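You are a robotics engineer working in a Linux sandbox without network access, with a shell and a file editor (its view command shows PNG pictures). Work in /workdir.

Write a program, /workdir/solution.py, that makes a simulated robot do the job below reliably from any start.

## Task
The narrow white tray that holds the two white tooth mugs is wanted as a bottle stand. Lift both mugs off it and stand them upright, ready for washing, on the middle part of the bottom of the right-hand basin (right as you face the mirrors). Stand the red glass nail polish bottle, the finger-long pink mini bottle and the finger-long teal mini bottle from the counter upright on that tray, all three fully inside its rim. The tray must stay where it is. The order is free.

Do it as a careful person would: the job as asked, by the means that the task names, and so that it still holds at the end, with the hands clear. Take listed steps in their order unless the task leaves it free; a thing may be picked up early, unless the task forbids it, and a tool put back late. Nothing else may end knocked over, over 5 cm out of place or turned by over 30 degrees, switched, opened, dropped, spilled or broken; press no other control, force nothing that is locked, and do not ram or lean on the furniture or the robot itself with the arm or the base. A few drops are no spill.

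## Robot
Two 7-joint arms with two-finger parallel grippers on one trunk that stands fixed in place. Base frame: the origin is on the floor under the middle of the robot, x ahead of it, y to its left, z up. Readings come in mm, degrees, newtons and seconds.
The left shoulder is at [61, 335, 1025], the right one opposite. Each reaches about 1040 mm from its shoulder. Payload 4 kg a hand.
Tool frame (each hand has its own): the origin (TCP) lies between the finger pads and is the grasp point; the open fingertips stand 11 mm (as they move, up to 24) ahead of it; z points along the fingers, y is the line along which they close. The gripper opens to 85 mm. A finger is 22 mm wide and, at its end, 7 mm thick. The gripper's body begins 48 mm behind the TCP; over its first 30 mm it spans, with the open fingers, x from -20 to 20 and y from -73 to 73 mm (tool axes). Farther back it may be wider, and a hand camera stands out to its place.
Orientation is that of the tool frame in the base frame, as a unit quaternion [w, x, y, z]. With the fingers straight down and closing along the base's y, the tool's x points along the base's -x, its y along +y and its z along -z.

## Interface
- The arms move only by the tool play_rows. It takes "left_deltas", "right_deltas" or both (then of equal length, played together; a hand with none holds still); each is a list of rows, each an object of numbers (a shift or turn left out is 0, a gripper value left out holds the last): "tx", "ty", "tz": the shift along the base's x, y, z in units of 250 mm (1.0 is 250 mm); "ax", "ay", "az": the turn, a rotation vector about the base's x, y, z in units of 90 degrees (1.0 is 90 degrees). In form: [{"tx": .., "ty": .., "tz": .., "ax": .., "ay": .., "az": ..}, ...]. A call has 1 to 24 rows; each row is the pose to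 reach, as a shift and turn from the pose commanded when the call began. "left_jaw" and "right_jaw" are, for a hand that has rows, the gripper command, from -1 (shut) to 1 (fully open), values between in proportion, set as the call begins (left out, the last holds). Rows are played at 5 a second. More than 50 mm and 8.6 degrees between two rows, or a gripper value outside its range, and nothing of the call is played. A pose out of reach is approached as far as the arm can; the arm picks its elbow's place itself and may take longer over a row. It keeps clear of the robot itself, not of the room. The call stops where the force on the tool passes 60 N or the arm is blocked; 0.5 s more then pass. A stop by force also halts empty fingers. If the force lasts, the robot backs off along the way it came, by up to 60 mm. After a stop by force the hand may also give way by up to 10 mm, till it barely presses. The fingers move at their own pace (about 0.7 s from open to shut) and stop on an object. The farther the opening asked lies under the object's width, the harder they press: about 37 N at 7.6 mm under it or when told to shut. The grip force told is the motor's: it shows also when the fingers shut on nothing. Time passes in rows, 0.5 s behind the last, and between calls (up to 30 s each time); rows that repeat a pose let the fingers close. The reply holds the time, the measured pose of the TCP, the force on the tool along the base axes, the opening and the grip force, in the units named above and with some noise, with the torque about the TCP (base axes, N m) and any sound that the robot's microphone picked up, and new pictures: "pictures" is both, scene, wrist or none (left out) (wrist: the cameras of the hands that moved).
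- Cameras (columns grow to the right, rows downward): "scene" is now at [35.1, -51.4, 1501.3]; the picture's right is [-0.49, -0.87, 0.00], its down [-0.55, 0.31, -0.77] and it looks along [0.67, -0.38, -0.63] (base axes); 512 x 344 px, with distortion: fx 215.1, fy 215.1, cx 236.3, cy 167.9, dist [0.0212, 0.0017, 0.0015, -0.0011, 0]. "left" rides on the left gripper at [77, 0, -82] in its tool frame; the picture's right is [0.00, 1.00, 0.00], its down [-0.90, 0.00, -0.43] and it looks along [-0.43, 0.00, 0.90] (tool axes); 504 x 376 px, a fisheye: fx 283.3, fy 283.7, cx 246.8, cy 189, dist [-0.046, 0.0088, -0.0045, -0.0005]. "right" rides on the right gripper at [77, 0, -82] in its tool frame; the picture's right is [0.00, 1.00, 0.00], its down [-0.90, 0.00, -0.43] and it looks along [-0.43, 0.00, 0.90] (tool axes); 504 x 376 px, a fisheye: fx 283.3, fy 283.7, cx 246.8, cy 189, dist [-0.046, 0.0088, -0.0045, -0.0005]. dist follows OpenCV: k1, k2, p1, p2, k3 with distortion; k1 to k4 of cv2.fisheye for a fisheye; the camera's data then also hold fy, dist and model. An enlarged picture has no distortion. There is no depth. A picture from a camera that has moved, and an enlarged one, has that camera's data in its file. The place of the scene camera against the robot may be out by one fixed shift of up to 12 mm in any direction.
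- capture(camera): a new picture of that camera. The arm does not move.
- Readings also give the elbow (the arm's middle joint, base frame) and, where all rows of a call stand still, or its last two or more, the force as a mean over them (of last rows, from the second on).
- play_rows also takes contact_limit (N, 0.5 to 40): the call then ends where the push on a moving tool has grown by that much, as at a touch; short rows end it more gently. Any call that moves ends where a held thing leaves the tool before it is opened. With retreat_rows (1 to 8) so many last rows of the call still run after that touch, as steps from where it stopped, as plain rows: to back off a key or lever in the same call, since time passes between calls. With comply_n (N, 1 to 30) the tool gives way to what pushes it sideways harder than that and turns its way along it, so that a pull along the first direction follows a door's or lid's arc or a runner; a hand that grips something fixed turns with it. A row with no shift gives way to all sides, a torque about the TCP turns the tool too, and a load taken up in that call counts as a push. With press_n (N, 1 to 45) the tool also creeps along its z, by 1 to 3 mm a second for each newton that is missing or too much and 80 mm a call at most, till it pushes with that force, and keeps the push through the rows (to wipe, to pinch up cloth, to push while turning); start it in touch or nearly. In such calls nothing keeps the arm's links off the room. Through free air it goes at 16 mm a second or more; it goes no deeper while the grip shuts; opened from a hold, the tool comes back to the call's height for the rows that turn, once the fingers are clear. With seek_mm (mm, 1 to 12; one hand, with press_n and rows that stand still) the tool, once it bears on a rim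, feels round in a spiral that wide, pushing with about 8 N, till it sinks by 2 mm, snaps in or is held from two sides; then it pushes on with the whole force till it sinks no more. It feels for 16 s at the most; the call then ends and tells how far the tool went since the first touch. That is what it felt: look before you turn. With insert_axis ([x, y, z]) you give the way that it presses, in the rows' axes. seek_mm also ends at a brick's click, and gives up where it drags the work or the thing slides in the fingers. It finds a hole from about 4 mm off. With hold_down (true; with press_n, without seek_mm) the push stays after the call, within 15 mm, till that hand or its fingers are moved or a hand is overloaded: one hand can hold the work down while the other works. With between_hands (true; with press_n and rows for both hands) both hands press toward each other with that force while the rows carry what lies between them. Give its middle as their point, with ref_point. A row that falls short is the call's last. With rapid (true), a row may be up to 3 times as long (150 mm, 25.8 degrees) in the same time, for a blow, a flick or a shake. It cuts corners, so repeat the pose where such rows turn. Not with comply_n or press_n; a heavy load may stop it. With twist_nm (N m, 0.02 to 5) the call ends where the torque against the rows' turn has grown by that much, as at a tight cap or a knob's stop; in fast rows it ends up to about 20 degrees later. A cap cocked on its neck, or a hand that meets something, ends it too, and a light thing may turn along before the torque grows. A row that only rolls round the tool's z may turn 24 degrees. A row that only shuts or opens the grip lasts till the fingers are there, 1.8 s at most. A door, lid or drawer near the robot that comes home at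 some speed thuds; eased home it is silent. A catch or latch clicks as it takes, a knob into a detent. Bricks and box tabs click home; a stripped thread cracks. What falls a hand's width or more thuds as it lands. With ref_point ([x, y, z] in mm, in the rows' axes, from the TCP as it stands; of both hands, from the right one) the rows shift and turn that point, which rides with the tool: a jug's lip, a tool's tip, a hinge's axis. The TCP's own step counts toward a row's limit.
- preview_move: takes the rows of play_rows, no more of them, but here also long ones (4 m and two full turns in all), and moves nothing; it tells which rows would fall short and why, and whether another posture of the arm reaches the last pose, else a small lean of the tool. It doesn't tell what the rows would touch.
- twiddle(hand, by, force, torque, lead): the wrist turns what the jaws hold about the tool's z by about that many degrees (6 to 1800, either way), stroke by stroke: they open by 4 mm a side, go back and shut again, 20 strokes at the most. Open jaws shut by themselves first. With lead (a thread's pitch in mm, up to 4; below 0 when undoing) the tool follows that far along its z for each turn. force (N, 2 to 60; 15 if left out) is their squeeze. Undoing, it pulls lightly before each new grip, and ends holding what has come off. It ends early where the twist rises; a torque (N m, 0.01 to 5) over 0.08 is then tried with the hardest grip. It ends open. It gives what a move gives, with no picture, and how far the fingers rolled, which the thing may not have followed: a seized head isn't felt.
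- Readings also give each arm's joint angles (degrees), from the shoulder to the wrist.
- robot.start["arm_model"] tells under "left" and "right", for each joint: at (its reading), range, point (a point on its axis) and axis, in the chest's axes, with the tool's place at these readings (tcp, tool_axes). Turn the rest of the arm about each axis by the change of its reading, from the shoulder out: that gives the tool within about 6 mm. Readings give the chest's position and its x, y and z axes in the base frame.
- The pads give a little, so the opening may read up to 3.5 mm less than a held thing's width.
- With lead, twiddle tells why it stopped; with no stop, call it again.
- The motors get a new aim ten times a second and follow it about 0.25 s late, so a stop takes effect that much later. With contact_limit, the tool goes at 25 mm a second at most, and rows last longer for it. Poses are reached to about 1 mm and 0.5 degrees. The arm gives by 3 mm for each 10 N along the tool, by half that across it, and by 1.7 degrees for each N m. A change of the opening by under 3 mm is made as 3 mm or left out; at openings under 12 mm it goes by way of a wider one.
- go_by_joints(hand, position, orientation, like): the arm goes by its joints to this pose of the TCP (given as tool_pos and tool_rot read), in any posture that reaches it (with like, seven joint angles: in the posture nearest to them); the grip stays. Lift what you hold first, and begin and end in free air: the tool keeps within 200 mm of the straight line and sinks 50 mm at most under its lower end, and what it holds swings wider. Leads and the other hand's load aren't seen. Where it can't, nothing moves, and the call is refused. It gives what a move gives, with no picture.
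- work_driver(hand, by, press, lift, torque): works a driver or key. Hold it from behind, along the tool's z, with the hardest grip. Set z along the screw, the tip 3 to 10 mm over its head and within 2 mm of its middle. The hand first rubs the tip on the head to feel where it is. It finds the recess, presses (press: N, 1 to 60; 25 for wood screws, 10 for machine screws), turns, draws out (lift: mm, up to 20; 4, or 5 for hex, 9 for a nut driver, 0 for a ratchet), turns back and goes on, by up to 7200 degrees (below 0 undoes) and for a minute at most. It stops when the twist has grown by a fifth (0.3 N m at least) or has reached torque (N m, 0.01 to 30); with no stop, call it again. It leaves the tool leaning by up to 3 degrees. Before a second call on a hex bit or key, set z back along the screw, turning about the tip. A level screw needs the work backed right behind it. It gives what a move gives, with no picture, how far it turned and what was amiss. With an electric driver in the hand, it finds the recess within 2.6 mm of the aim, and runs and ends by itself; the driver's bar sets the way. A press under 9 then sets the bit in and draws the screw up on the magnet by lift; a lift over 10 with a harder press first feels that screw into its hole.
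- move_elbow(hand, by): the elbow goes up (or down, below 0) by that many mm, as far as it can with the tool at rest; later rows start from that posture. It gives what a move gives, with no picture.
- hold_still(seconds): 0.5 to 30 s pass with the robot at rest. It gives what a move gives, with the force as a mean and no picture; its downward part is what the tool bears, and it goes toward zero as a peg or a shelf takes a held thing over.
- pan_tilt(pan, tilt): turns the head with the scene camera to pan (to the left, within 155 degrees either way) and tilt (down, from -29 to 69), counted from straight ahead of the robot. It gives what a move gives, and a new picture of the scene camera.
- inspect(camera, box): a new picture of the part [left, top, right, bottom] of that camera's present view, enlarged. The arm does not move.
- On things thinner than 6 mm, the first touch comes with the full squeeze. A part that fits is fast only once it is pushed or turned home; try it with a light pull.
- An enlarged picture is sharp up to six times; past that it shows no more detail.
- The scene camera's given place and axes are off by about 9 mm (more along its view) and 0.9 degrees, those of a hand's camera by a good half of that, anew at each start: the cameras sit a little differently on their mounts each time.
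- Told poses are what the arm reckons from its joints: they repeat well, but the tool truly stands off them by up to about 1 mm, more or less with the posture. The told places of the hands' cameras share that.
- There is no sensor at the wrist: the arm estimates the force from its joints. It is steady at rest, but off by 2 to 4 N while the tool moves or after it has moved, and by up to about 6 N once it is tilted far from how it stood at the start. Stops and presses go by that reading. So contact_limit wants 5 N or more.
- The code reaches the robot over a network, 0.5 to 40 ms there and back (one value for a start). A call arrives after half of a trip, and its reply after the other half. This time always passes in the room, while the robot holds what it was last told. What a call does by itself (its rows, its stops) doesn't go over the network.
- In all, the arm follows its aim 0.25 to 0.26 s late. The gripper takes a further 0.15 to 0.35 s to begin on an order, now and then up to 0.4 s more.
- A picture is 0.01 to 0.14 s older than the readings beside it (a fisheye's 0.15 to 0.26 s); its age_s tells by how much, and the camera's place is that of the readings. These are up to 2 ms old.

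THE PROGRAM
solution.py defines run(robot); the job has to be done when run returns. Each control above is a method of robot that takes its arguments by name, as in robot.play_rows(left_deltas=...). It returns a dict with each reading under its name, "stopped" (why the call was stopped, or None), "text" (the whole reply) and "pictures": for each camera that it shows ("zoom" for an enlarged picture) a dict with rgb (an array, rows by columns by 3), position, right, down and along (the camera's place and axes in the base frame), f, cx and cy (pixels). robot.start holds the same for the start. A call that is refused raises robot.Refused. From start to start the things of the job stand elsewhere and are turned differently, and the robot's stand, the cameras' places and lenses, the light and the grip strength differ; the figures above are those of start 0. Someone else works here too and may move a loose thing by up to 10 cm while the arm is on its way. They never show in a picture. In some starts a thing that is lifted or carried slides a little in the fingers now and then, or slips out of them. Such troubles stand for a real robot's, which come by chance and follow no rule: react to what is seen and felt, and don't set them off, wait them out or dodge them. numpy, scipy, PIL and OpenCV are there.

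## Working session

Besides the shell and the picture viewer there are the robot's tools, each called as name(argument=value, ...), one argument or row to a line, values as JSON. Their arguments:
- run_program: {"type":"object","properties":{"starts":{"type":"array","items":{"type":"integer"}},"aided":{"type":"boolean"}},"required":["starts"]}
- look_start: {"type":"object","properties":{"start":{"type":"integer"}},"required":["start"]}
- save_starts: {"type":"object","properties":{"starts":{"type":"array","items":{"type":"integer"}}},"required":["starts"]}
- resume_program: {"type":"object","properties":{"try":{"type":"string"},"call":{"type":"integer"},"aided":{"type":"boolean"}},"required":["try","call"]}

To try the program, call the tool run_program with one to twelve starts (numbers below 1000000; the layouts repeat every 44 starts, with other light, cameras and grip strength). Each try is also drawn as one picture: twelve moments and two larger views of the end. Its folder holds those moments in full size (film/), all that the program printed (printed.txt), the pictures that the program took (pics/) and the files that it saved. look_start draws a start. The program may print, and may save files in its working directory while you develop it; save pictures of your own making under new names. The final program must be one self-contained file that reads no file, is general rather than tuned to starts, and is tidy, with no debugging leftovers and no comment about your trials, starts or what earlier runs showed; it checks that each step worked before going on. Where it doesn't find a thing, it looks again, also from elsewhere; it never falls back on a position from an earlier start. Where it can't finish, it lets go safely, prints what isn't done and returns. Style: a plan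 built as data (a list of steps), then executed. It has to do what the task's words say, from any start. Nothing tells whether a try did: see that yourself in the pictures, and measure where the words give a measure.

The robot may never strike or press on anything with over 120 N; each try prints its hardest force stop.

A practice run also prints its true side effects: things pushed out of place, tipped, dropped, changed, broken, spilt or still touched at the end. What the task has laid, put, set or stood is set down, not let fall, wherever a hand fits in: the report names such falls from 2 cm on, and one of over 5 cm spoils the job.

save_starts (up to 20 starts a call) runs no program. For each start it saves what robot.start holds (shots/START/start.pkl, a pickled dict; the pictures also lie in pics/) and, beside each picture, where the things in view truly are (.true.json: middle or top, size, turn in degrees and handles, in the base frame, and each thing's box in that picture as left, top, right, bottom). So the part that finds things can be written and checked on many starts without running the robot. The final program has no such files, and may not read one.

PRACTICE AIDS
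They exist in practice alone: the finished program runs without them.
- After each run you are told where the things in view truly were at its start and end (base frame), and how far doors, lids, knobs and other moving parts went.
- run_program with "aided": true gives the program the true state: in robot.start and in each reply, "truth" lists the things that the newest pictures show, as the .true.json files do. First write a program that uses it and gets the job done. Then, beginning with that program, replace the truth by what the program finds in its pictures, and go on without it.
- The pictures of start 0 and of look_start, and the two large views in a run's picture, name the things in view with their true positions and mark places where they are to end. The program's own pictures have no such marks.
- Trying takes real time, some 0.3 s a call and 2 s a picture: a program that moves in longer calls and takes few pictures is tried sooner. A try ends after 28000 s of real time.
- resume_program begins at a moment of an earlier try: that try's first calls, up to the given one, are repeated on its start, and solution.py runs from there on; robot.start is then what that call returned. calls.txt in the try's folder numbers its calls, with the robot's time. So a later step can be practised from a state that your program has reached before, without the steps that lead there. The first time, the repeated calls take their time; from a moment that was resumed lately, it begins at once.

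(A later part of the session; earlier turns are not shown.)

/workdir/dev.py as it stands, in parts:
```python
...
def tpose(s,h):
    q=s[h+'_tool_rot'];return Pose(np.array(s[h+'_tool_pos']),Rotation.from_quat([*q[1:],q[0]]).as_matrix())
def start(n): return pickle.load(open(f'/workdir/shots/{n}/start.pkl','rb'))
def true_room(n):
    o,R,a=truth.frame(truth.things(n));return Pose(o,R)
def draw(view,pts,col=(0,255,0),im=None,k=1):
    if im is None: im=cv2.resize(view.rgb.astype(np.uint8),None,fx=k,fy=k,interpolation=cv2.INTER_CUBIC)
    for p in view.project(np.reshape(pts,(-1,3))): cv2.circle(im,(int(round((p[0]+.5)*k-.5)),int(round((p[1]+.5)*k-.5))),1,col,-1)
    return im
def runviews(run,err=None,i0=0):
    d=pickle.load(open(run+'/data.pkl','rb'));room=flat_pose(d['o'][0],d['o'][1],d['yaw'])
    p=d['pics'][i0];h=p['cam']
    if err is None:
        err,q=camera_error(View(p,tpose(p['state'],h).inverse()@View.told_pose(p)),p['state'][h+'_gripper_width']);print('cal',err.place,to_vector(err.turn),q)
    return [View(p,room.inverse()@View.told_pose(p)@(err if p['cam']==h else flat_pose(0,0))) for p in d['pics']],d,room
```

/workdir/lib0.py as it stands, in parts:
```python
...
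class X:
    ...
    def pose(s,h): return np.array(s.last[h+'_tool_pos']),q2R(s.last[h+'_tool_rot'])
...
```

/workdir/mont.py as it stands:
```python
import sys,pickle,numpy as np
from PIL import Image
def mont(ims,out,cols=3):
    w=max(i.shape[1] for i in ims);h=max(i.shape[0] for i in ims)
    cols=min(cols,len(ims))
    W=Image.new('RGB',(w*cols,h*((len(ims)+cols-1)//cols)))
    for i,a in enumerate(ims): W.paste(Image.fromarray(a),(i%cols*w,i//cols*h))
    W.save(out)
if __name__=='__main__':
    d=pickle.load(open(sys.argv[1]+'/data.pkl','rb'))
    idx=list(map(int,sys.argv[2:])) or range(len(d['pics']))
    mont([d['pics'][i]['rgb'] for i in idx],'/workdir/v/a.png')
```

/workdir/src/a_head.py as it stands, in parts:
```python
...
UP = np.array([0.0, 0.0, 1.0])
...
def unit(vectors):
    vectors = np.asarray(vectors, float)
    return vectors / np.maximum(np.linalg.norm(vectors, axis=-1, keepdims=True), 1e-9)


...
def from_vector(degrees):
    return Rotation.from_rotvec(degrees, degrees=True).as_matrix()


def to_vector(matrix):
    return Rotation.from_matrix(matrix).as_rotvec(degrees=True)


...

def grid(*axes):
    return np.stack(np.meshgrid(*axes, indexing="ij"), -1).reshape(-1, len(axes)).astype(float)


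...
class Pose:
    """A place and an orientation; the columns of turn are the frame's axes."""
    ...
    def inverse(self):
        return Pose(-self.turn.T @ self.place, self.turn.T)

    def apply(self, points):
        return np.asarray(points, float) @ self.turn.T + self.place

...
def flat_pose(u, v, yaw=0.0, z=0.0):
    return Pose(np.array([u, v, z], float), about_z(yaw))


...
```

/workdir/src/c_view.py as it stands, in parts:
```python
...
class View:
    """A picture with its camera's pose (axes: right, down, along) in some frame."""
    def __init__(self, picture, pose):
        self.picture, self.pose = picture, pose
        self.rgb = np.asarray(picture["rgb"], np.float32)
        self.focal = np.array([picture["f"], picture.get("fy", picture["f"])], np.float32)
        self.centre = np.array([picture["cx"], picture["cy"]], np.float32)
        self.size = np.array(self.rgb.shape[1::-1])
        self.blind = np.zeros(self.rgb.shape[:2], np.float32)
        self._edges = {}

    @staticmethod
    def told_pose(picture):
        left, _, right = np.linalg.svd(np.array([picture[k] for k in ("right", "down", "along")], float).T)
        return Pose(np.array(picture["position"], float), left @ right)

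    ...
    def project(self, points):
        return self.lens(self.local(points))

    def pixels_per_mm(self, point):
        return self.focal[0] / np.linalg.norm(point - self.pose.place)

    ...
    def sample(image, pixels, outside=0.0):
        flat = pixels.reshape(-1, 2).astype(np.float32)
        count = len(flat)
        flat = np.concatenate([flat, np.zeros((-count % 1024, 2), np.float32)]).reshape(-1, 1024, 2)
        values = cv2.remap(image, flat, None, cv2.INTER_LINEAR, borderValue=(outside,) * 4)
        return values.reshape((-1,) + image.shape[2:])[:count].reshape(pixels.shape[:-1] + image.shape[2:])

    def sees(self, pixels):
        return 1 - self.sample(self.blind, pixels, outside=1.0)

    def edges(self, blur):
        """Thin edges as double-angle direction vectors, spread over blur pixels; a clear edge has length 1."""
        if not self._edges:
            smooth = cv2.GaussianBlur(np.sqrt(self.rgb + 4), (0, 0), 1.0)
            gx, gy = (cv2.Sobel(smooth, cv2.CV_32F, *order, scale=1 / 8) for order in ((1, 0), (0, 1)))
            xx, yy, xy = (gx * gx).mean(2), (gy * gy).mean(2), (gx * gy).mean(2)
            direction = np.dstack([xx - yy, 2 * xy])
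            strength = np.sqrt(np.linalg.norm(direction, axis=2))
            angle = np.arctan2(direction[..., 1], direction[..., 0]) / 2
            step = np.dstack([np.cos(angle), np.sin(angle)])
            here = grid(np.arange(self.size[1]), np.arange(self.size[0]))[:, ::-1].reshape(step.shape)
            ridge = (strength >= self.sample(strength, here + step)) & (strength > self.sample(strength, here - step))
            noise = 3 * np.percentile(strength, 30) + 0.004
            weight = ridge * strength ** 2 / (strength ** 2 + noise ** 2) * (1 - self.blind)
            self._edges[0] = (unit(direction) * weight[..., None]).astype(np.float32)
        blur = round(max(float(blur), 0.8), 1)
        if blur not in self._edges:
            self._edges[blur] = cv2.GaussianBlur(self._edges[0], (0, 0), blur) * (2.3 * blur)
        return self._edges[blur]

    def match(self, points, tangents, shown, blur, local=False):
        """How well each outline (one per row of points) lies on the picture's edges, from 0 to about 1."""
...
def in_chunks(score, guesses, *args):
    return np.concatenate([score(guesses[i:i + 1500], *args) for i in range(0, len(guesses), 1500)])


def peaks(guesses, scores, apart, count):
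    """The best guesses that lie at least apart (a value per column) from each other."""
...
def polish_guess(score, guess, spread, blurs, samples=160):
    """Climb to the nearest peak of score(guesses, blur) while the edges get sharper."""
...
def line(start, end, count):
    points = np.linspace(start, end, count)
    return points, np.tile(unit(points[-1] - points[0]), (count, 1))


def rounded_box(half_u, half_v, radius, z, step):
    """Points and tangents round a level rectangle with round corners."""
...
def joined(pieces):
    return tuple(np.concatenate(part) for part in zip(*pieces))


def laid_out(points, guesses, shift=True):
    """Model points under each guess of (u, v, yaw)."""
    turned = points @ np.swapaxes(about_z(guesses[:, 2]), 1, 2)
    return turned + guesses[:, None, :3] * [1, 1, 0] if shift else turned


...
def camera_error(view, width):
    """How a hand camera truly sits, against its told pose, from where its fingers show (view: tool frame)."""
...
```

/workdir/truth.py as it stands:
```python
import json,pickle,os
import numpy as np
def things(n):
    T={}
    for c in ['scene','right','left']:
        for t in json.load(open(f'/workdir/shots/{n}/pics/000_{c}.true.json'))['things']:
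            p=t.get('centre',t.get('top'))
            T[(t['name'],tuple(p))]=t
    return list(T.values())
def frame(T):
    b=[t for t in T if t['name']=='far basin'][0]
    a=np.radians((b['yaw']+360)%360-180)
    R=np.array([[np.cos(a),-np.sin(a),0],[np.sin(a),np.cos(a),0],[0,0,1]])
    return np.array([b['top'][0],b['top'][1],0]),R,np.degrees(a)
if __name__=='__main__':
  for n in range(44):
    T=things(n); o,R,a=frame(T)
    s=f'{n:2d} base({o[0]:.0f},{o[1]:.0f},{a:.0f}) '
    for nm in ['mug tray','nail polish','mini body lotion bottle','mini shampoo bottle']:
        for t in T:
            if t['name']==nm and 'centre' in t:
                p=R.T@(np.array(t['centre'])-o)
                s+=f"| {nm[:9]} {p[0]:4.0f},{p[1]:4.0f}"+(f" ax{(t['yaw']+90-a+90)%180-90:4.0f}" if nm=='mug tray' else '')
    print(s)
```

View /workdir/v/a.png

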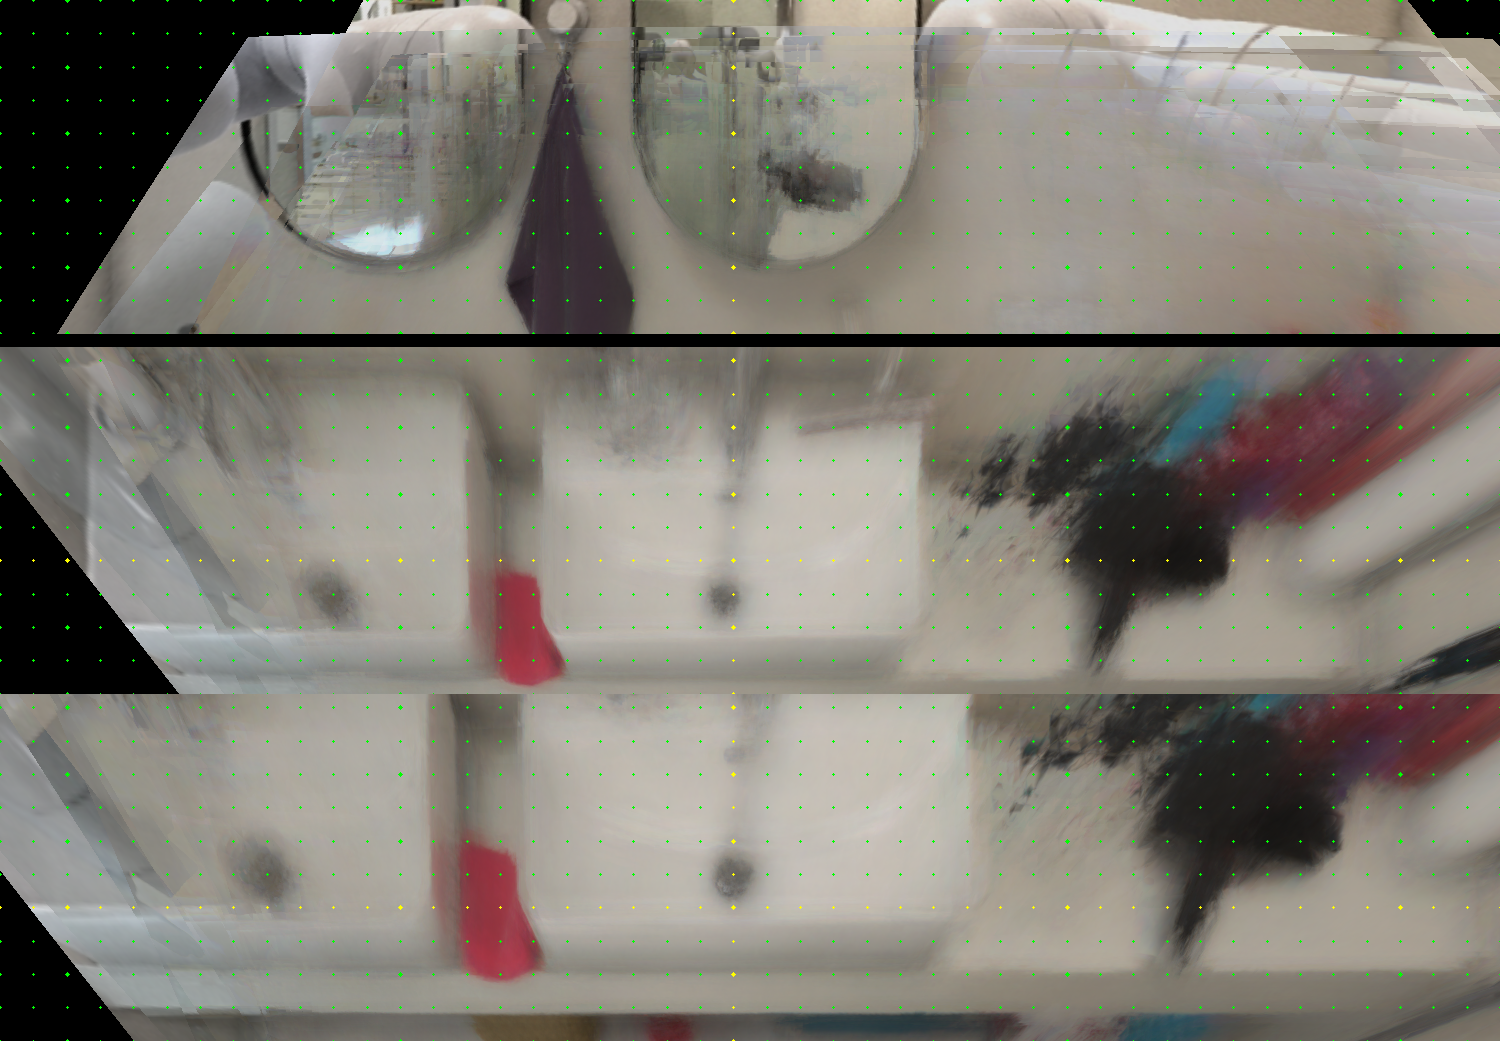

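```bash
cd /workdir; cat > src/b_model.py <<'E'
# ---------------------------------------------------------------- the furniture, in the basin's frame

COUNTER_Z, BOTTOM_Z, LEDGE_Z, TRAY_FLOOR_Z, TRAY_RIM_Z = 813.0, 827.0, 925.0, 929.0, 937.0
COUNTER_FRONT_U, WALL_U = -97.0, 288.0
BASIN_FRONT_U, BASIN_BACK_U, BASIN_HALF_V, LEDGE_FRONT_U = -112.0, 278.0, 290.0, 135.0
OTHER_BASIN_V = 690.0
PLUG = np.array([38.0, 0.0, 845.0])
TAP = np.array([195.0, -5.0, LEDGE_Z])
MIRROR_U, MIRROR_RADIUS, MIRROR_ROUND_Z, MIRROR_VS = 175.0, 216.0, 1416.0, (-65.0, 525.0)
TRAY_HALF_LENGTH, TRAY_HALF_WIDTH, TRAY_CORNER, TRAY_WALL = 75.0, 39.0, 30.0, 3.0


E
cat > src/d_find.py <<'E'
# ---------------------------------------------------------------- finding the basin

def circle(centre, radius, count, first=(1, 0, 0), second=(0, 1, 0), span=(0, 360)):
    angles = np.radians(np.linspace(*span, count, endpoint=False) + (span[1] - span[0]) / count / 2)[:, None]
    return (centre + radius * (np.cos(angles) * first + np.sin(angles) * second),
            np.cos(angles) * second - np.sin(angles) * first)


def basin_outline(step, v=0.0):
    points, tangents = rounded_box((BASIN_BACK_U - BASIN_FRONT_U) / 2, BASIN_HALF_V, 40.0, LEDGE_Z - 3, step)
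    points = points + [(BASIN_BACK_U + BASIN_FRONT_U) / 2, v, 0]
    return joined([(points, tangents), circle(PLUG + [0, v, 0], 31.0, round(400 / step))])


def vanity_outline(step):
    pieces = [basin_outline(step), basin_outline(2 * step, OTHER_BASIN_V)]
    for v, coarse in zip(MIRROR_VS, (1, 2)):
        pieces.append(circle(np.array([MIRROR_U, v, MIRROR_ROUND_Z]), MIRROR_RADIUS - 3,
                             round(1000 / step / coarse), (0, 1, 0), (0, 0, 1), (170, 370)))
    pieces.append(line([COUNTER_FRONT_U, -800, COUNTER_Z - 50], [COUNTER_FRONT_U, 800, COUNTER_Z - 50], round(800 / step)))
    return joined(pieces)


def find_vanity(view):
    """The right-hand basin's frame in a wide picture (view: base frame), and how well it fits."""
    def scorer(step):
        points, tangents = vanity_outline(step)

        def score(guesses, blur):
            placed, along = laid_out(points, guesses), laid_out(tangents, guesses, shift=False)
            if guesses.shape[1] == 3:
                return view.match(placed, along, 1.0, blur)
            placed = placed + guesses[:, None, 3:4] * UP
            turns = view.pose.turn @ from_vector(np.c_[guesses[:, 4:], np.zeros(len(guesses))])
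            return (view.match((placed - view.pose.place) @ turns, along @ turns, 1.0, blur, local=True)
                    - 0.003 * np.square(guesses[:, 3:] / [12, 0.6, 0.6]).sum(1))
        return score

    guesses = grid(np.arange(0, 1000, 18), np.arange(-900, 901, 18), np.arange(-44, 45, 4))
    distance = np.hypot(guesses[:, 0], guesses[:, 1])
    guesses = guesses[(distance > 480) & (distance < 950)]
    guesses[:, 2] += np.degrees(np.arctan2(guesses[:, 1], guesses[:, 0]))
    fine = scorer(20)
    fits = [polish_guess(fine, np.r_[guess, 0, 0, 0], [10, 10, 2, 8, 0.4, 0.4], (3.0, 2.0, 1.4, 1.0))
            for guess in peaks(guesses, in_chunks(scorer(50), guesses, 3.5), [50, 50, 10], 8)]
    guess, quality = max(fits, key=lambda fit: fit[1])
    return flat_pose(*guess[:3]), quality


def refit_basin(view):
    """A correction of the basin's frame from a close picture (view: the frame believed so far)."""
    points, tangents = basin_outline(10)

    def score(guesses, blur):
        return view.match(laid_out(points, guesses), laid_out(tangents, guesses, shift=False), 1.0, blur)

    steps = np.arange(-48, 49, 4)
    guesses = grid(steps, steps, np.arange(-4, 4.1, 1))
    guess, quality = polish_guess(score, guesses[in_chunks(score, guesses, 3.0).argmax()], [3, 3, 0.7], (3.0, 2.0, 1.5))
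    return flat_pose(*guess), quality


E
cat > t6.py <<'E'
from dev import *
E=[]
for n in list(range(46))+[88,89]:
    p=start(n)['pictures']['scene'];t=time.time();f,q=find_vanity(View(p,View.told_pose(p)));e=true_room(n).inverse()@f
    E.append([*e.place[:2],to_vector(e.turn)[2],q,time.time()-t])
    if np.abs(E[-1][:2]).max()>28 or abs(E[-1][2])>2 or q<.45: print(n,np.array(E[-1]))
E=np.array(E);print(np.median(E,0),E.std(0),E.min(0),E.max(0),sep='\n')
E
python3 t6.py
cat > t7.py <<'E'
from dev import *
S={}
for n in range(44):
    s=start(n);room=true_room(n)
    for h in('left','right'):
        p=s['pictures'][h];e,q=camera_error(View(p,tpose(s,h).inverse()@View.told_pose(p)),85.1);v=View(p,View.told_pose(p)@e)
        px=v.rgb.reshape(-1,3)[::7];L=px.mean(1);white=np.median(px[(L>np.percentile(L,60))&(L<np.percentile(L,95))],0)
        for t in truth.things(n):
            if t['name'][:4] not in('mini','nail'): continue
            c=np.array(t['centre'])*[1,1,0]+[0,0,813];f=unit((v.pose.place-c)*[1,1,0])
            for k,hs in ({'body':(8,16,24),'cap':(50,60)} if t['name'][0]=='n' else {'body':(6,12,62),'label':(25,48),'cap':(84,)}).items():
                for z in hs:
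                    a=v.project(c+f*(6 if k=='cap' else 14)+UP*z)
                    if 0<a[0]<503 and 0<a[1]<(235 if a[0]<170 or a[0]>320 else 340):
                        col=View.sample(v.rgb,a[None])[0];l=np.log((col+8)/(white+8));S.setdefault((t['name'],k),[]).append([l[0]-l[1],l[2]-l[1],l.mean()])
for k,a in S.items(): print(k,len(a),*np.percentile(a,[15,50,85],axis=0))
E
python3 t7.py
```

```text
2 [ -9.38 -12.63  -1.92   0.43   1.81]
3 [  1.6  -12.27   0.45   0.41   1.46]
4 [-33.05  -1.78   0.72   0.39   1.44]
5 [-22.08   4.57  -0.78   0.35   1.39]
6 [12.95  4.08  0.26  0.33  1.45]
7 [-24.42   3.34  -0.34   0.39   1.52]
8 [29.27  6.78 -3.16  0.35  1.53]
9 [ 6.23 -4.09  0.01  0.38  1.55]
10 [ 9.25 -2.44  0.1   0.35  1.45]
11 [-26.35  -7.57  -0.93   0.36   1.6 ]
12 [-17.95  -8.83  -0.22   0.41   1.5 ]
13 [-30.26 584.05  -0.47   0.31   1.85]
14 [-42.99  -8.77   0.52   0.35   1.93]
15 [12.56  6.65  0.95  0.39  1.89]
16 [-6.03  1.68 -0.02  0.38  1.63]
17 [ 1.96  5.99 -0.13  0.37  1.37]
18 [-16.82   8.07  -0.06   0.3    1.42]
20 [ 3.88 13.55  0.32  0.34  1.6 ]
22 [-11.91  -4.97  -0.45   0.41   1.64]
23 [ 6.33 10.69  0.43  0.35  1.5 ]
24 [-3.1  -5.42 -1.32  0.32  1.41]
25 [-2.06  4.88  0.9   0.43  1.73]
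26 [-38.98   4.85  -0.28   0.35   2.03]
27 [10.75  3.06  0.03  0.43  1.67]
29 [-1.59  9.22  0.45  0.35  1.43]
30 [  2.11 -11.31  -0.45   0.42   1.43]
31 [-11.    -5.83  -0.31   0.42   1.41]
32 [-28.48   7.67   1.56   0.42   1.49]
33 [11.75 -3.18 -0.84  0.45  1.46]
34 [13.52 -5.66  0.88  0.45  1.53]
35 [ -0.21 -14.91  -1.08   0.43   1.5 ]
36 [-31.94   2.52   0.32   0.38   1.55]
37 [5.85 9.62 0.2  0.39 1.52]
38 [5.16 4.04 0.01 0.42 1.89]
39 [-2.19 -0.43 -0.15  0.38  1.91]
41 [19.93 -5.57  0.48  0.45  1.51]
43 [-21.58   4.62  -0.03   0.37   1.42]
44 [18.54  2.71  0.37  0.45  1.47]
88 [10.91 -4.93  0.17  0.42  1.52]
89 [ 6.49 -2.75 -0.58  0.44  1.51]
[-0.29  1.37  0.01  0.41  1.51]
[16.62 83.88  0.82  0.05  0.2 ]
[-42.99 -27.43  -3.16   0.3    1.37]
[ 29.27 584.05   1.56   0.49   2.08]
('nail polish', 'body') 63 [-0.   -0.01 -0.88] [ 0.46  0.01 -0.7 ] [0.58 0.04 0.1 ]
('nail polish', 'cap') 22 [-0.01 -0.02 -1.62] [ 0.02  0.   -1.46] [ 0.06  0.04 -1.37]
('mini shampoo bottle', 'body') 64 [-0.6   0.01 -0.9 ] [-0.45  0.06 -0.72] [-0.02  0.09  0.02]
('mini shampoo bottle', 'label') 35 [-0.13  0.01 -1.12] [-0.04  0.04 -0.97] [-0.01  0.07  0.02]
('mini body lotion bottle', 'body') 68 [ 0.2   0.04 -0.5 ] [ 0.32  0.12 -0.25] [ 0.39  0.15 -0.08]
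('mini body lotion bottle', 'label') 42 [ 0.01 -0.06 -0.23] [ 0.04 -0.04 -0.08] [0.1  0.   0.06]
('mini body lotion bottle', 'cap') 14 [-0.02  0.02  0.03] [-0.02  0.03  0.16] [-0.01  0.04  0.23]
('mini shampoo bottle', 'cap') 11 [-0.02  0.01 -0.2 ] [-0.01  0.03  0.11] [-0.01  0.04  0.19]
```

```bash
cd /workdir; python3 - <<'E'
s=open('src/d_find.py').read()
s=s.replace('''    def scorer(step):
        points, tangents = vanity_outline(step)

        def score(guesses, blur):
            placed, along = laid_out(points, guesses), laid_out(tangents, guesses, shift=False)
            if guesses.shape[1] == 3:
                return view.match(placed, along, 1.0, blur)
''','''    grey = cv2.GaussianBlur(view.rgb.mean(2), (0, 0), 1.5)
    dark = ramp(grey / np.median(grey), 0.7, 0.5)
    towel = np.c_[np.full(9, 200.0), grid([225, 260, 295], [1100, 1170, 1240])]

    def scorer(step):
        points, tangents = vanity_outline(step)

        def score(guesses, blur):
            placed, along = laid_out(points, guesses), laid_out(tangents, guesses, shift=False)
            cue = 0.12 * view.sample(dark, view.project(laid_out(towel, guesses))).mean(1)
            if guesses.shape[1] == 3:
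                return view.match(placed, along, 1.0, blur) + cue
''').replace("blur, local=True)\n                    - 0.003","blur, local=True) + cue\n                    - 0.003")
s=s.replace('''    steps = np.arange(-48, 49, 4)
    guesses = grid(steps, steps, np.arange(-4, 4.1, 1))''','''    steps = np.arange(-65, 66, 5)
    guesses = grid(steps, steps, np.arange(-6, 6.1, 1.2))''')
s+='''# ---------------------------------------------------------------- finding the things

def colour_maps(view):
    """For each colour name, how much each pixel looks like it, with the white furniture as the reference."""
    if not view.colours:
        rgb = cv2.GaussianBlur(view.rgb, (0, 0), 1.0)
        some = rgb[::3, ::3].reshape(-1, 3)
        light = some.mean(1)
        white = np.median(some[(light >= np.percentile(light, 65)) & (light <= np.percentile(light, 95))], 0)
        logs = np.log((rgb + 8) / (white + 8))
        red, blue, level = logs[..., 0] - logs[..., 1], logs[..., 2] - logs[..., 1], logs.mean(2)
        grey = ramp(np.hypot(red, blue), 0.24, 0.14)
        view.colours = {
            "teal": ramp(red, -0.14, -0.28) * ramp(np.abs(blue - 0.04) + 0.25 * red, 0.1, 0.02),
            "pink": ramp(red, 0.1, 0.2) * ramp(blue - 0.1 * red, -0.01, 0.03) * ramp(level + 0.5 * red, -0.8, -0.55)
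                    * ramp(red, 0.95, 0.75),
            "red": ramp(red, 0.22, 0.38) * ramp(level, -0.35, -0.55) * ramp(blue - 0.15 * red, 0.08, 0.02),
            "dark": ramp(level, -0.6, -0.9),
            "pale": ramp(level, -0.85, -0.55) * grey,
        }
    return view.colours


def round_frame(view, feet, axes, height):
    """Directions square to each axis, to the eye and to the side, and the eye's distance from the axis."""
    to_eye = view.pose.place - feet - axes * height
    front = to_eye - axes * (to_eye * axes).sum(1, keepdims=True)
    distance = np.linalg.norm(front, axis=1, keepdims=True) + 1e-6
    return front / distance, np.cross(axes, front / distance), distance


def thing_outline(view, shape, feet, axes):
    """The outline of a round thing at each guess: points, tangents and which of them show."""
    front, side, distance = round_frame(view, feet, axes, shape.height / 2)
    eye_height = ((view.pose.place - feet) * axes).sum(1, keepdims=True)
    feet, axes, front, side = (a[:, None].astype(np.float32) for a in (feet, axes, front, side))
    points, tangents, shown = [], [], []
    for low, high, low_radius, high_radius in shape.flanks:
        count = round((high - low) / 3.5)
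        heights, radii = (np.linspace(*ends, count)[:, None] for ends in ((low, high), (low_radius, high_radius)))
        lean = np.minimum(high_radius / distance, 0.9)[:, None]
        for sign in (-1, 1):
            out = lean * front + sign * np.sqrt(1 - lean ** 2) * side
            points.append(feet + heights * axes + radii * out)
            tangents.append(np.broadcast_to(axes + out * (high_radius - low_radius) / (high - low), points[-1].shape))
            shown.append(np.ones(points[-1].shape[:2]))
    for height, radius, facing, weight in shape.rings:
        angles = np.linspace(-np.pi, np.pi, max(12, round(1.3 * radius)), endpoint=False)[:, None]
        points.append(feet + height * axes + radius * (np.cos(angles) * front + np.sin(angles) * side))
        tangents.append(np.cos(angles) * side - np.sin(angles) * front)
        near_half = np.cos(angles[:, 0]) > radius / distance + 0.1
        shown.append(weight * (near_half | (facing * (eye_height - height) > 0)))
    return np.concatenate(points, 1), np.concatenate(tangents, 1), np.concatenate(shown, 1)


def colour_match(view, shape, feet, axes):
    """How well the colour bands show at each guess, with none of the main colour beside them."""
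    maps = colour_maps(view)
    front, side, _ = round_frame(view, feet, axes, shape.height / 2)
    total = weights = 1e-6
    for colour, low, high, radius, weight in shape.bands:
        places = grid(np.linspace(low, high, 3), [-0.6, 0, 0.6])
        middles = feet[:, None] + places[:, :1] * axes[:, None]
        across, toward = places[:, 1:] * side[:, None], np.sqrt(1 - places[:, 1:] ** 2) * front[:, None]
        pixels = view.project(middles + radius * (across + toward))
        seen = view.sees(pixels)
        value = (view.sample(maps[colour], pixels) * seen).mean(1)
        if colour == shape.bands[0][0] and colour != "pale":
            beside = view.project(middles + (radius + 8) * np.sign(places[:, 1:] + 0.1) * side[:, None])
            value -= 0.8 * view.sample(maps[colour], beside).mean(1)
        total, weights = total + weight * value, weights + weight * (0.7 * seen.mean(1) + 0.3)
    return total / weights


def fit_thing(view, shape, placing, guesses, spread, tries=3):
    """The best pose of a thing, its edge match and its colour match; placing maps guesses to feet and axes."""
    def score(some, blur):
        feet, axes = placing(some)
        edges = view.match(*thing_outline(view, shape, feet, axes), blur)
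        return edges + shape.colour_weight * colour_match(view, shape, feet, axes)

    spread = np.asarray(spread, float)
    colours = in_chunks(lambda some: colour_match(view, shape, *placing(some)), guesses)
    guesses = guesses[colours >= min(0.3, np.sort(colours)[-min(200, len(colours))])]
    scale = view.pixels_per_mm(placing(guesses)[0].mean(0))
    wide = float(np.clip(0.7 * spread[0] * scale, 1.5, 5.0))
    starts = peaks(guesses, in_chunks(score, guesses, wide), 4 * spread, tries)
    fits = [polish_guess(score, start, spread, (wide, (wide + 1.2) / 2, 1.2), 100) for start in starts]
    feet, axes = placing(max(fits, key=lambda fit: fit[1])[0][None])
    edges = view.match(*thing_outline(view, shape, feet, axes), 1.2)[0]
    return axis_pose(feet[0], axes[0]), float(edges), float(colour_match(view, shape, feet, axes)[0])


def axis_pose(foot, axis):
    """The frame of a round thing: z along its axis and, unless it stands upright, y level."""
    level = np.cross(UP, axis)
    level = unit(level) if np.linalg.norm(level) > 0.02 else unit(np.cross(axis, [1.0, 0, 0]))
    return Pose(np.array(foot, float), np.stack([np.cross(level, axis), level, axis], 1))


def hide_thing(view, shape, pose):
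    """Mark the pixels that a thing covers as telling nothing about others."""
    for low, high, radius in shape.solids:
        rims = np.concatenate([circle(UP * height, radius + 1.5, 24)[0] for height in (low, high)])
        hull = cv2.convexHull(np.round(view.project(pose.apply(rims))).astype(np.int32))
        cv2.fillConvexPoly(view.blind, hull, 1.0)


def tray_outline():
    length, width, corner = TRAY_HALF_LENGTH, TRAY_HALF_WIDTH, TRAY_CORNER
    rings = [rounded_box(length - inset, width - inset, corner - inset, z, 6.0)
             for inset, z in ((0.3, TRAY_RIM_Z - 0.5), (TRAY_WALL, TRAY_RIM_Z - 0.3), (2.5, LEDGE_Z))]
    return (*joined(rings), np.concatenate([np.full(len(ring[0]), i == 2) for i, ring in enumerate(rings)]))


def fit_tray(view, guesses):
    """The tray's pose (x along its length) among guesses of (u, v, yaw), and how well it fits."""
    points, tangents, underside = tray_outline()

    def score(some, blur):
        placed, along = laid_out(points, some), laid_out(tangents, some, shift=False)
        facing = (np.cross(along, UP) * (view.pose.place - placed)).sum(2) > 0
        return view.match(placed, along, facing | ~underside, blur)

    wide = float(np.clip(2.2 * view.pixels_per_mm(np.r_[guesses[:, :2].mean(0), TRAY_RIM_Z]), 1.5, 5.0))
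    fits = [polish_guess(score, start, [3, 3, 4], (wide, (wide + 1.2) / 2, 1.2), 120)
            for start in peaks(guesses, in_chunks(score, guesses, wide), [10, 10, 15], 5)]
    guess, quality = max(fits, key=lambda fit: fit[1])
    return flat_pose(*guess, z=TRAY_FLOOR_Z), quality


'''
open('src/d_find.py','w').write(s)
s=open('src/a_head.py').read()
s=s.replace('''def grid(*axes):''','''def ramp(values, zero, one):
    return np.clip((values - zero) / (one - zero), 0, 1).astype(np.float32)


def grid(*axes):''')
open('src/a_head.py','w').write(s)
s=open('src/c_view.py').read()
s=s.replace("        self._edges = {}\n","        self.colours, self._edges = {}, {}\n").replace(" * (1 - self.blind)\n","\n")
open('src/c_view.py','w').write(s)
E
cat >> src/b_model.py <<'E'
# ---------------------------------------------------------------- the things

@dataclass(frozen=True)
class Shape:
    """A thing that is round about its axis; heights count from its foot."""
    height: float
    solids: tuple          # (low, high, radius): cylinders that enclose it
    flanks: tuple          # (low, high, radius there, radius there): straight sides
    rings: tuple           # (height, radius, +1 at the top / -1 at the foot / 0 between, weight): circular edges
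    bands: tuple           # (colour, low, high, radius, weight), the telling colour first
    colour_weight: float
    grip_height: float
    grip_width: float
    play: float            # how much wider than that the fingers stand when they come or go

    @property
    def radius(self):
        return self.solids[0][2]


def mini_bottle(colour, label):
    return Shape(92.0, ((0, 74, 15.3), (74, 92, 12.0)), ((3, 63, 15.0, 15.0), (78, 91, 12.0, 11.7)),
                 ((1, 14.6, -1, 1), (17, 15.2, 0, 1), (56, 15.2, 0, 1), (76, 12.0, 0, 0.6), (91.7, 11.3, 1, 1)),
                 ((colour, 3, 14, 15, 2), (colour, 58, 65, 15, 2), (label, 22, 52, 15, 1), ("pale", 79, 89, 12, 1)),
                 1.0, 55.0, 30.0, 14.0)


MUG = Shape(75.0, ((0, 75, 30.0),), ((12, 73, 26.9, 29.7),),
            ((74.3, 29.7, 1, 1), (74.6, 27.2, 1, 1), (1, 25.8, -1, 0.4)),
            (("pale", 25, 65, 28, 1),), 0.3, 52.0, 58.0, 18.0)
POLISH = Shape(70.0, ((0, 36, 18.0), (36, 70, 7.5)), ((41, 68, 7.3, 6.1),),
               ((69.3, 5.6, 1, 1), (36.5, 7.4, 0, 1)),
               (("red", 5, 26, 14, 2), ("dark", 42, 66, 6.5, 1.5)), 1.0, 53.0, 14.0, 18.0)
SHAPES = {
    "first mug": MUG,
    "second mug": MUG,
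    "nail polish": POLISH,
    "pink mini bottle": mini_bottle("pink", "pale"),
    "teal mini bottle": mini_bottle("teal", "dark"),
}
MUGS = [name for name, shape in SHAPES.items() if shape is MUG]
BOTTLES = [name for name in SHAPES if name not in MUGS]


E
python3 t6.py | tail -4; cat > t8.py <<'E'
from dev import *
NAME={'nail polish':'nail polish','mini body lotion bottle':'pink mini bottle','mini shampoo bottle':'teal mini bottle'}
def stand(z): return lambda g:(np.c_[g,np.full(len(g),z)],np.tile(UP,(len(g),1)))
if __name__=='__main__':
  ims=[]
  V,d,room=runviews('runs/010_start2')
  T={t['name']:room.inverse().apply(t['centre']) for t in d['truth'] if 'centre' in t}
  for i in (3,8,9,11,13):
    for k,n in NAME.items():
        t=time.time();p,e,c=fit_thing(V[i],SHAPES[n],stand(813),grid(np.arange(-90,270,4),np.arange(-640,-300,4)),[3,3]);print(i,n,(p.place-T[k])[:2],round(e,2),round(c,2),round(time.time()-t,2))
  for i in (14,15,16,17):
    v=V[i];im=v.rgb.astype(np.uint8);v.blind=cv2.dilate(ramp(colour_maps(v)['dark'],.5,.9),np.ones((5,5)))
    for k in range(3):
        t=time.time();p,e,c=fit_thing(v,MUG,stand(929),grid(np.arange(150,262,3),np.arange(-280,330,3)),[2,2]);print(i,'mug',p.place,round(e,2),round(c,2),round(time.time()-t,2))
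        if k<2:
            hide_thing(v,MUG,p);o=thing_outline(v,MUG,p.place[None],UP[None]);draw(v,o[0][o[2]>0],im=im)
    t=time.time();p,q=fit_tray(v,grid(np.arange(160,250,4),np.arange(50,290,4),np.arange(-90,90,6)));print('tray',p.place,to_vector(p.turn),q,time.time()-t)
    draw(v,tray_outline()[0]@p.turn.T+p.place*[1,1,0],(255,0,0),im);ims.append(im)
  mont(ims[1::2],'v/a.png',2)
E
python3 t8.py
```

```text
[ 1.91 -1.66  0.02  0.53  1.35]
[13.28  9.12  0.94  0.08  0.19]
[-41.18 -27.65  -3.32   0.33   1.08]
[19.8  14.98  1.66  0.61  1.78]
cal [-3.42 -8.43  6.31] [ 0.    0.   -0.43] 1.1035108010639836
3 nail polish [-0.27 -0.09] 0.57 0.54 0.11
3 pink mini bottle [0.04 0.61] 0.69 0.71 0.24
3 teal mini bottle [-0.2   0.85] 0.59 0.91 0.14
8 nail polish [-1.71  3.08] 0.61 0.84 0.11
8 pink mini bottle [0.35 3.64] 0.58 1.0 0.21
8 teal mini bottle [0.51 5.9 ] 0.62 0.98 0.13
9 nail polish [-1.67  2.12] 0.58 0.82 0.14
9 pink mini bottle [-17.37  90.73] 0.09 0.33 0.12
9 teal mini bottle [-174.41  103.41] 0.16 0.25 0.11
11 nail polish [ 168.02 -293.13] 0.21 0.43 0.11
11 pink mini bottle [0.52 1.18] 0.57 1.0 0.11
11 teal mini bottle [1.24 2.18] 0.25 0.66 0.1
13 nail polish [125.2  -86.48] 0.31 0.49 0.12
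13 pink mini bottle [98.17 61.73] 0.07 0.43 0.12
13 teal mini bottle [1.58 1.38] 0.51 0.96 0.11
14 mug [188.35 108.53 929.  ] 0.7 1.0 0.22
14 mug [231.68 158.36 929.  ] 0.49 0.87 0.21
14 mug [168.48 -25.3  929.  ] 0.21 0.96 0.2
tray [202.11 134.85 929.  ] [ 0.    0.   48.51] 0.4507897855423227 1.1535680294036865
15 mug [188.43 109.11 929.  ] 0.67 1.0 0.19
15 mug [232.32 159.25 929.  ] 0.58 0.87 0.11
15 mug [154.36 195.52 929.  ] 0.09 0.96 0.1
tray [206.67 132.92 929.  ] [ 0.    0.   49.08] 0.604670180077017 0.9068124294281006
16 mug [187.63 109.1  929.  ] 0.61 1.0 0.18
16 mug [233.9  159.82 929.  ] 0.58 0.87 0.14
16 mug [166.84 -45.04 929.  ] 0.47 0.91 0.15
tray [201.21 131.31 929.  ] [ 0.    0.   49.72] 0.34795617977599796 1.2011144161224365
17 mug [188.04 109.31 929.  ] 0.71 1.0 0.15
17 mug [234.07 160.09 929.  ] 0.57 0.87 0.1
17 mug [270.64   8.5  929.  ] 0.15 0.9 0.09
tray [203.62 134.17 929.  ] [ 0.    0.   50.49] 0.5287380774120921 0.8527979850769043
```

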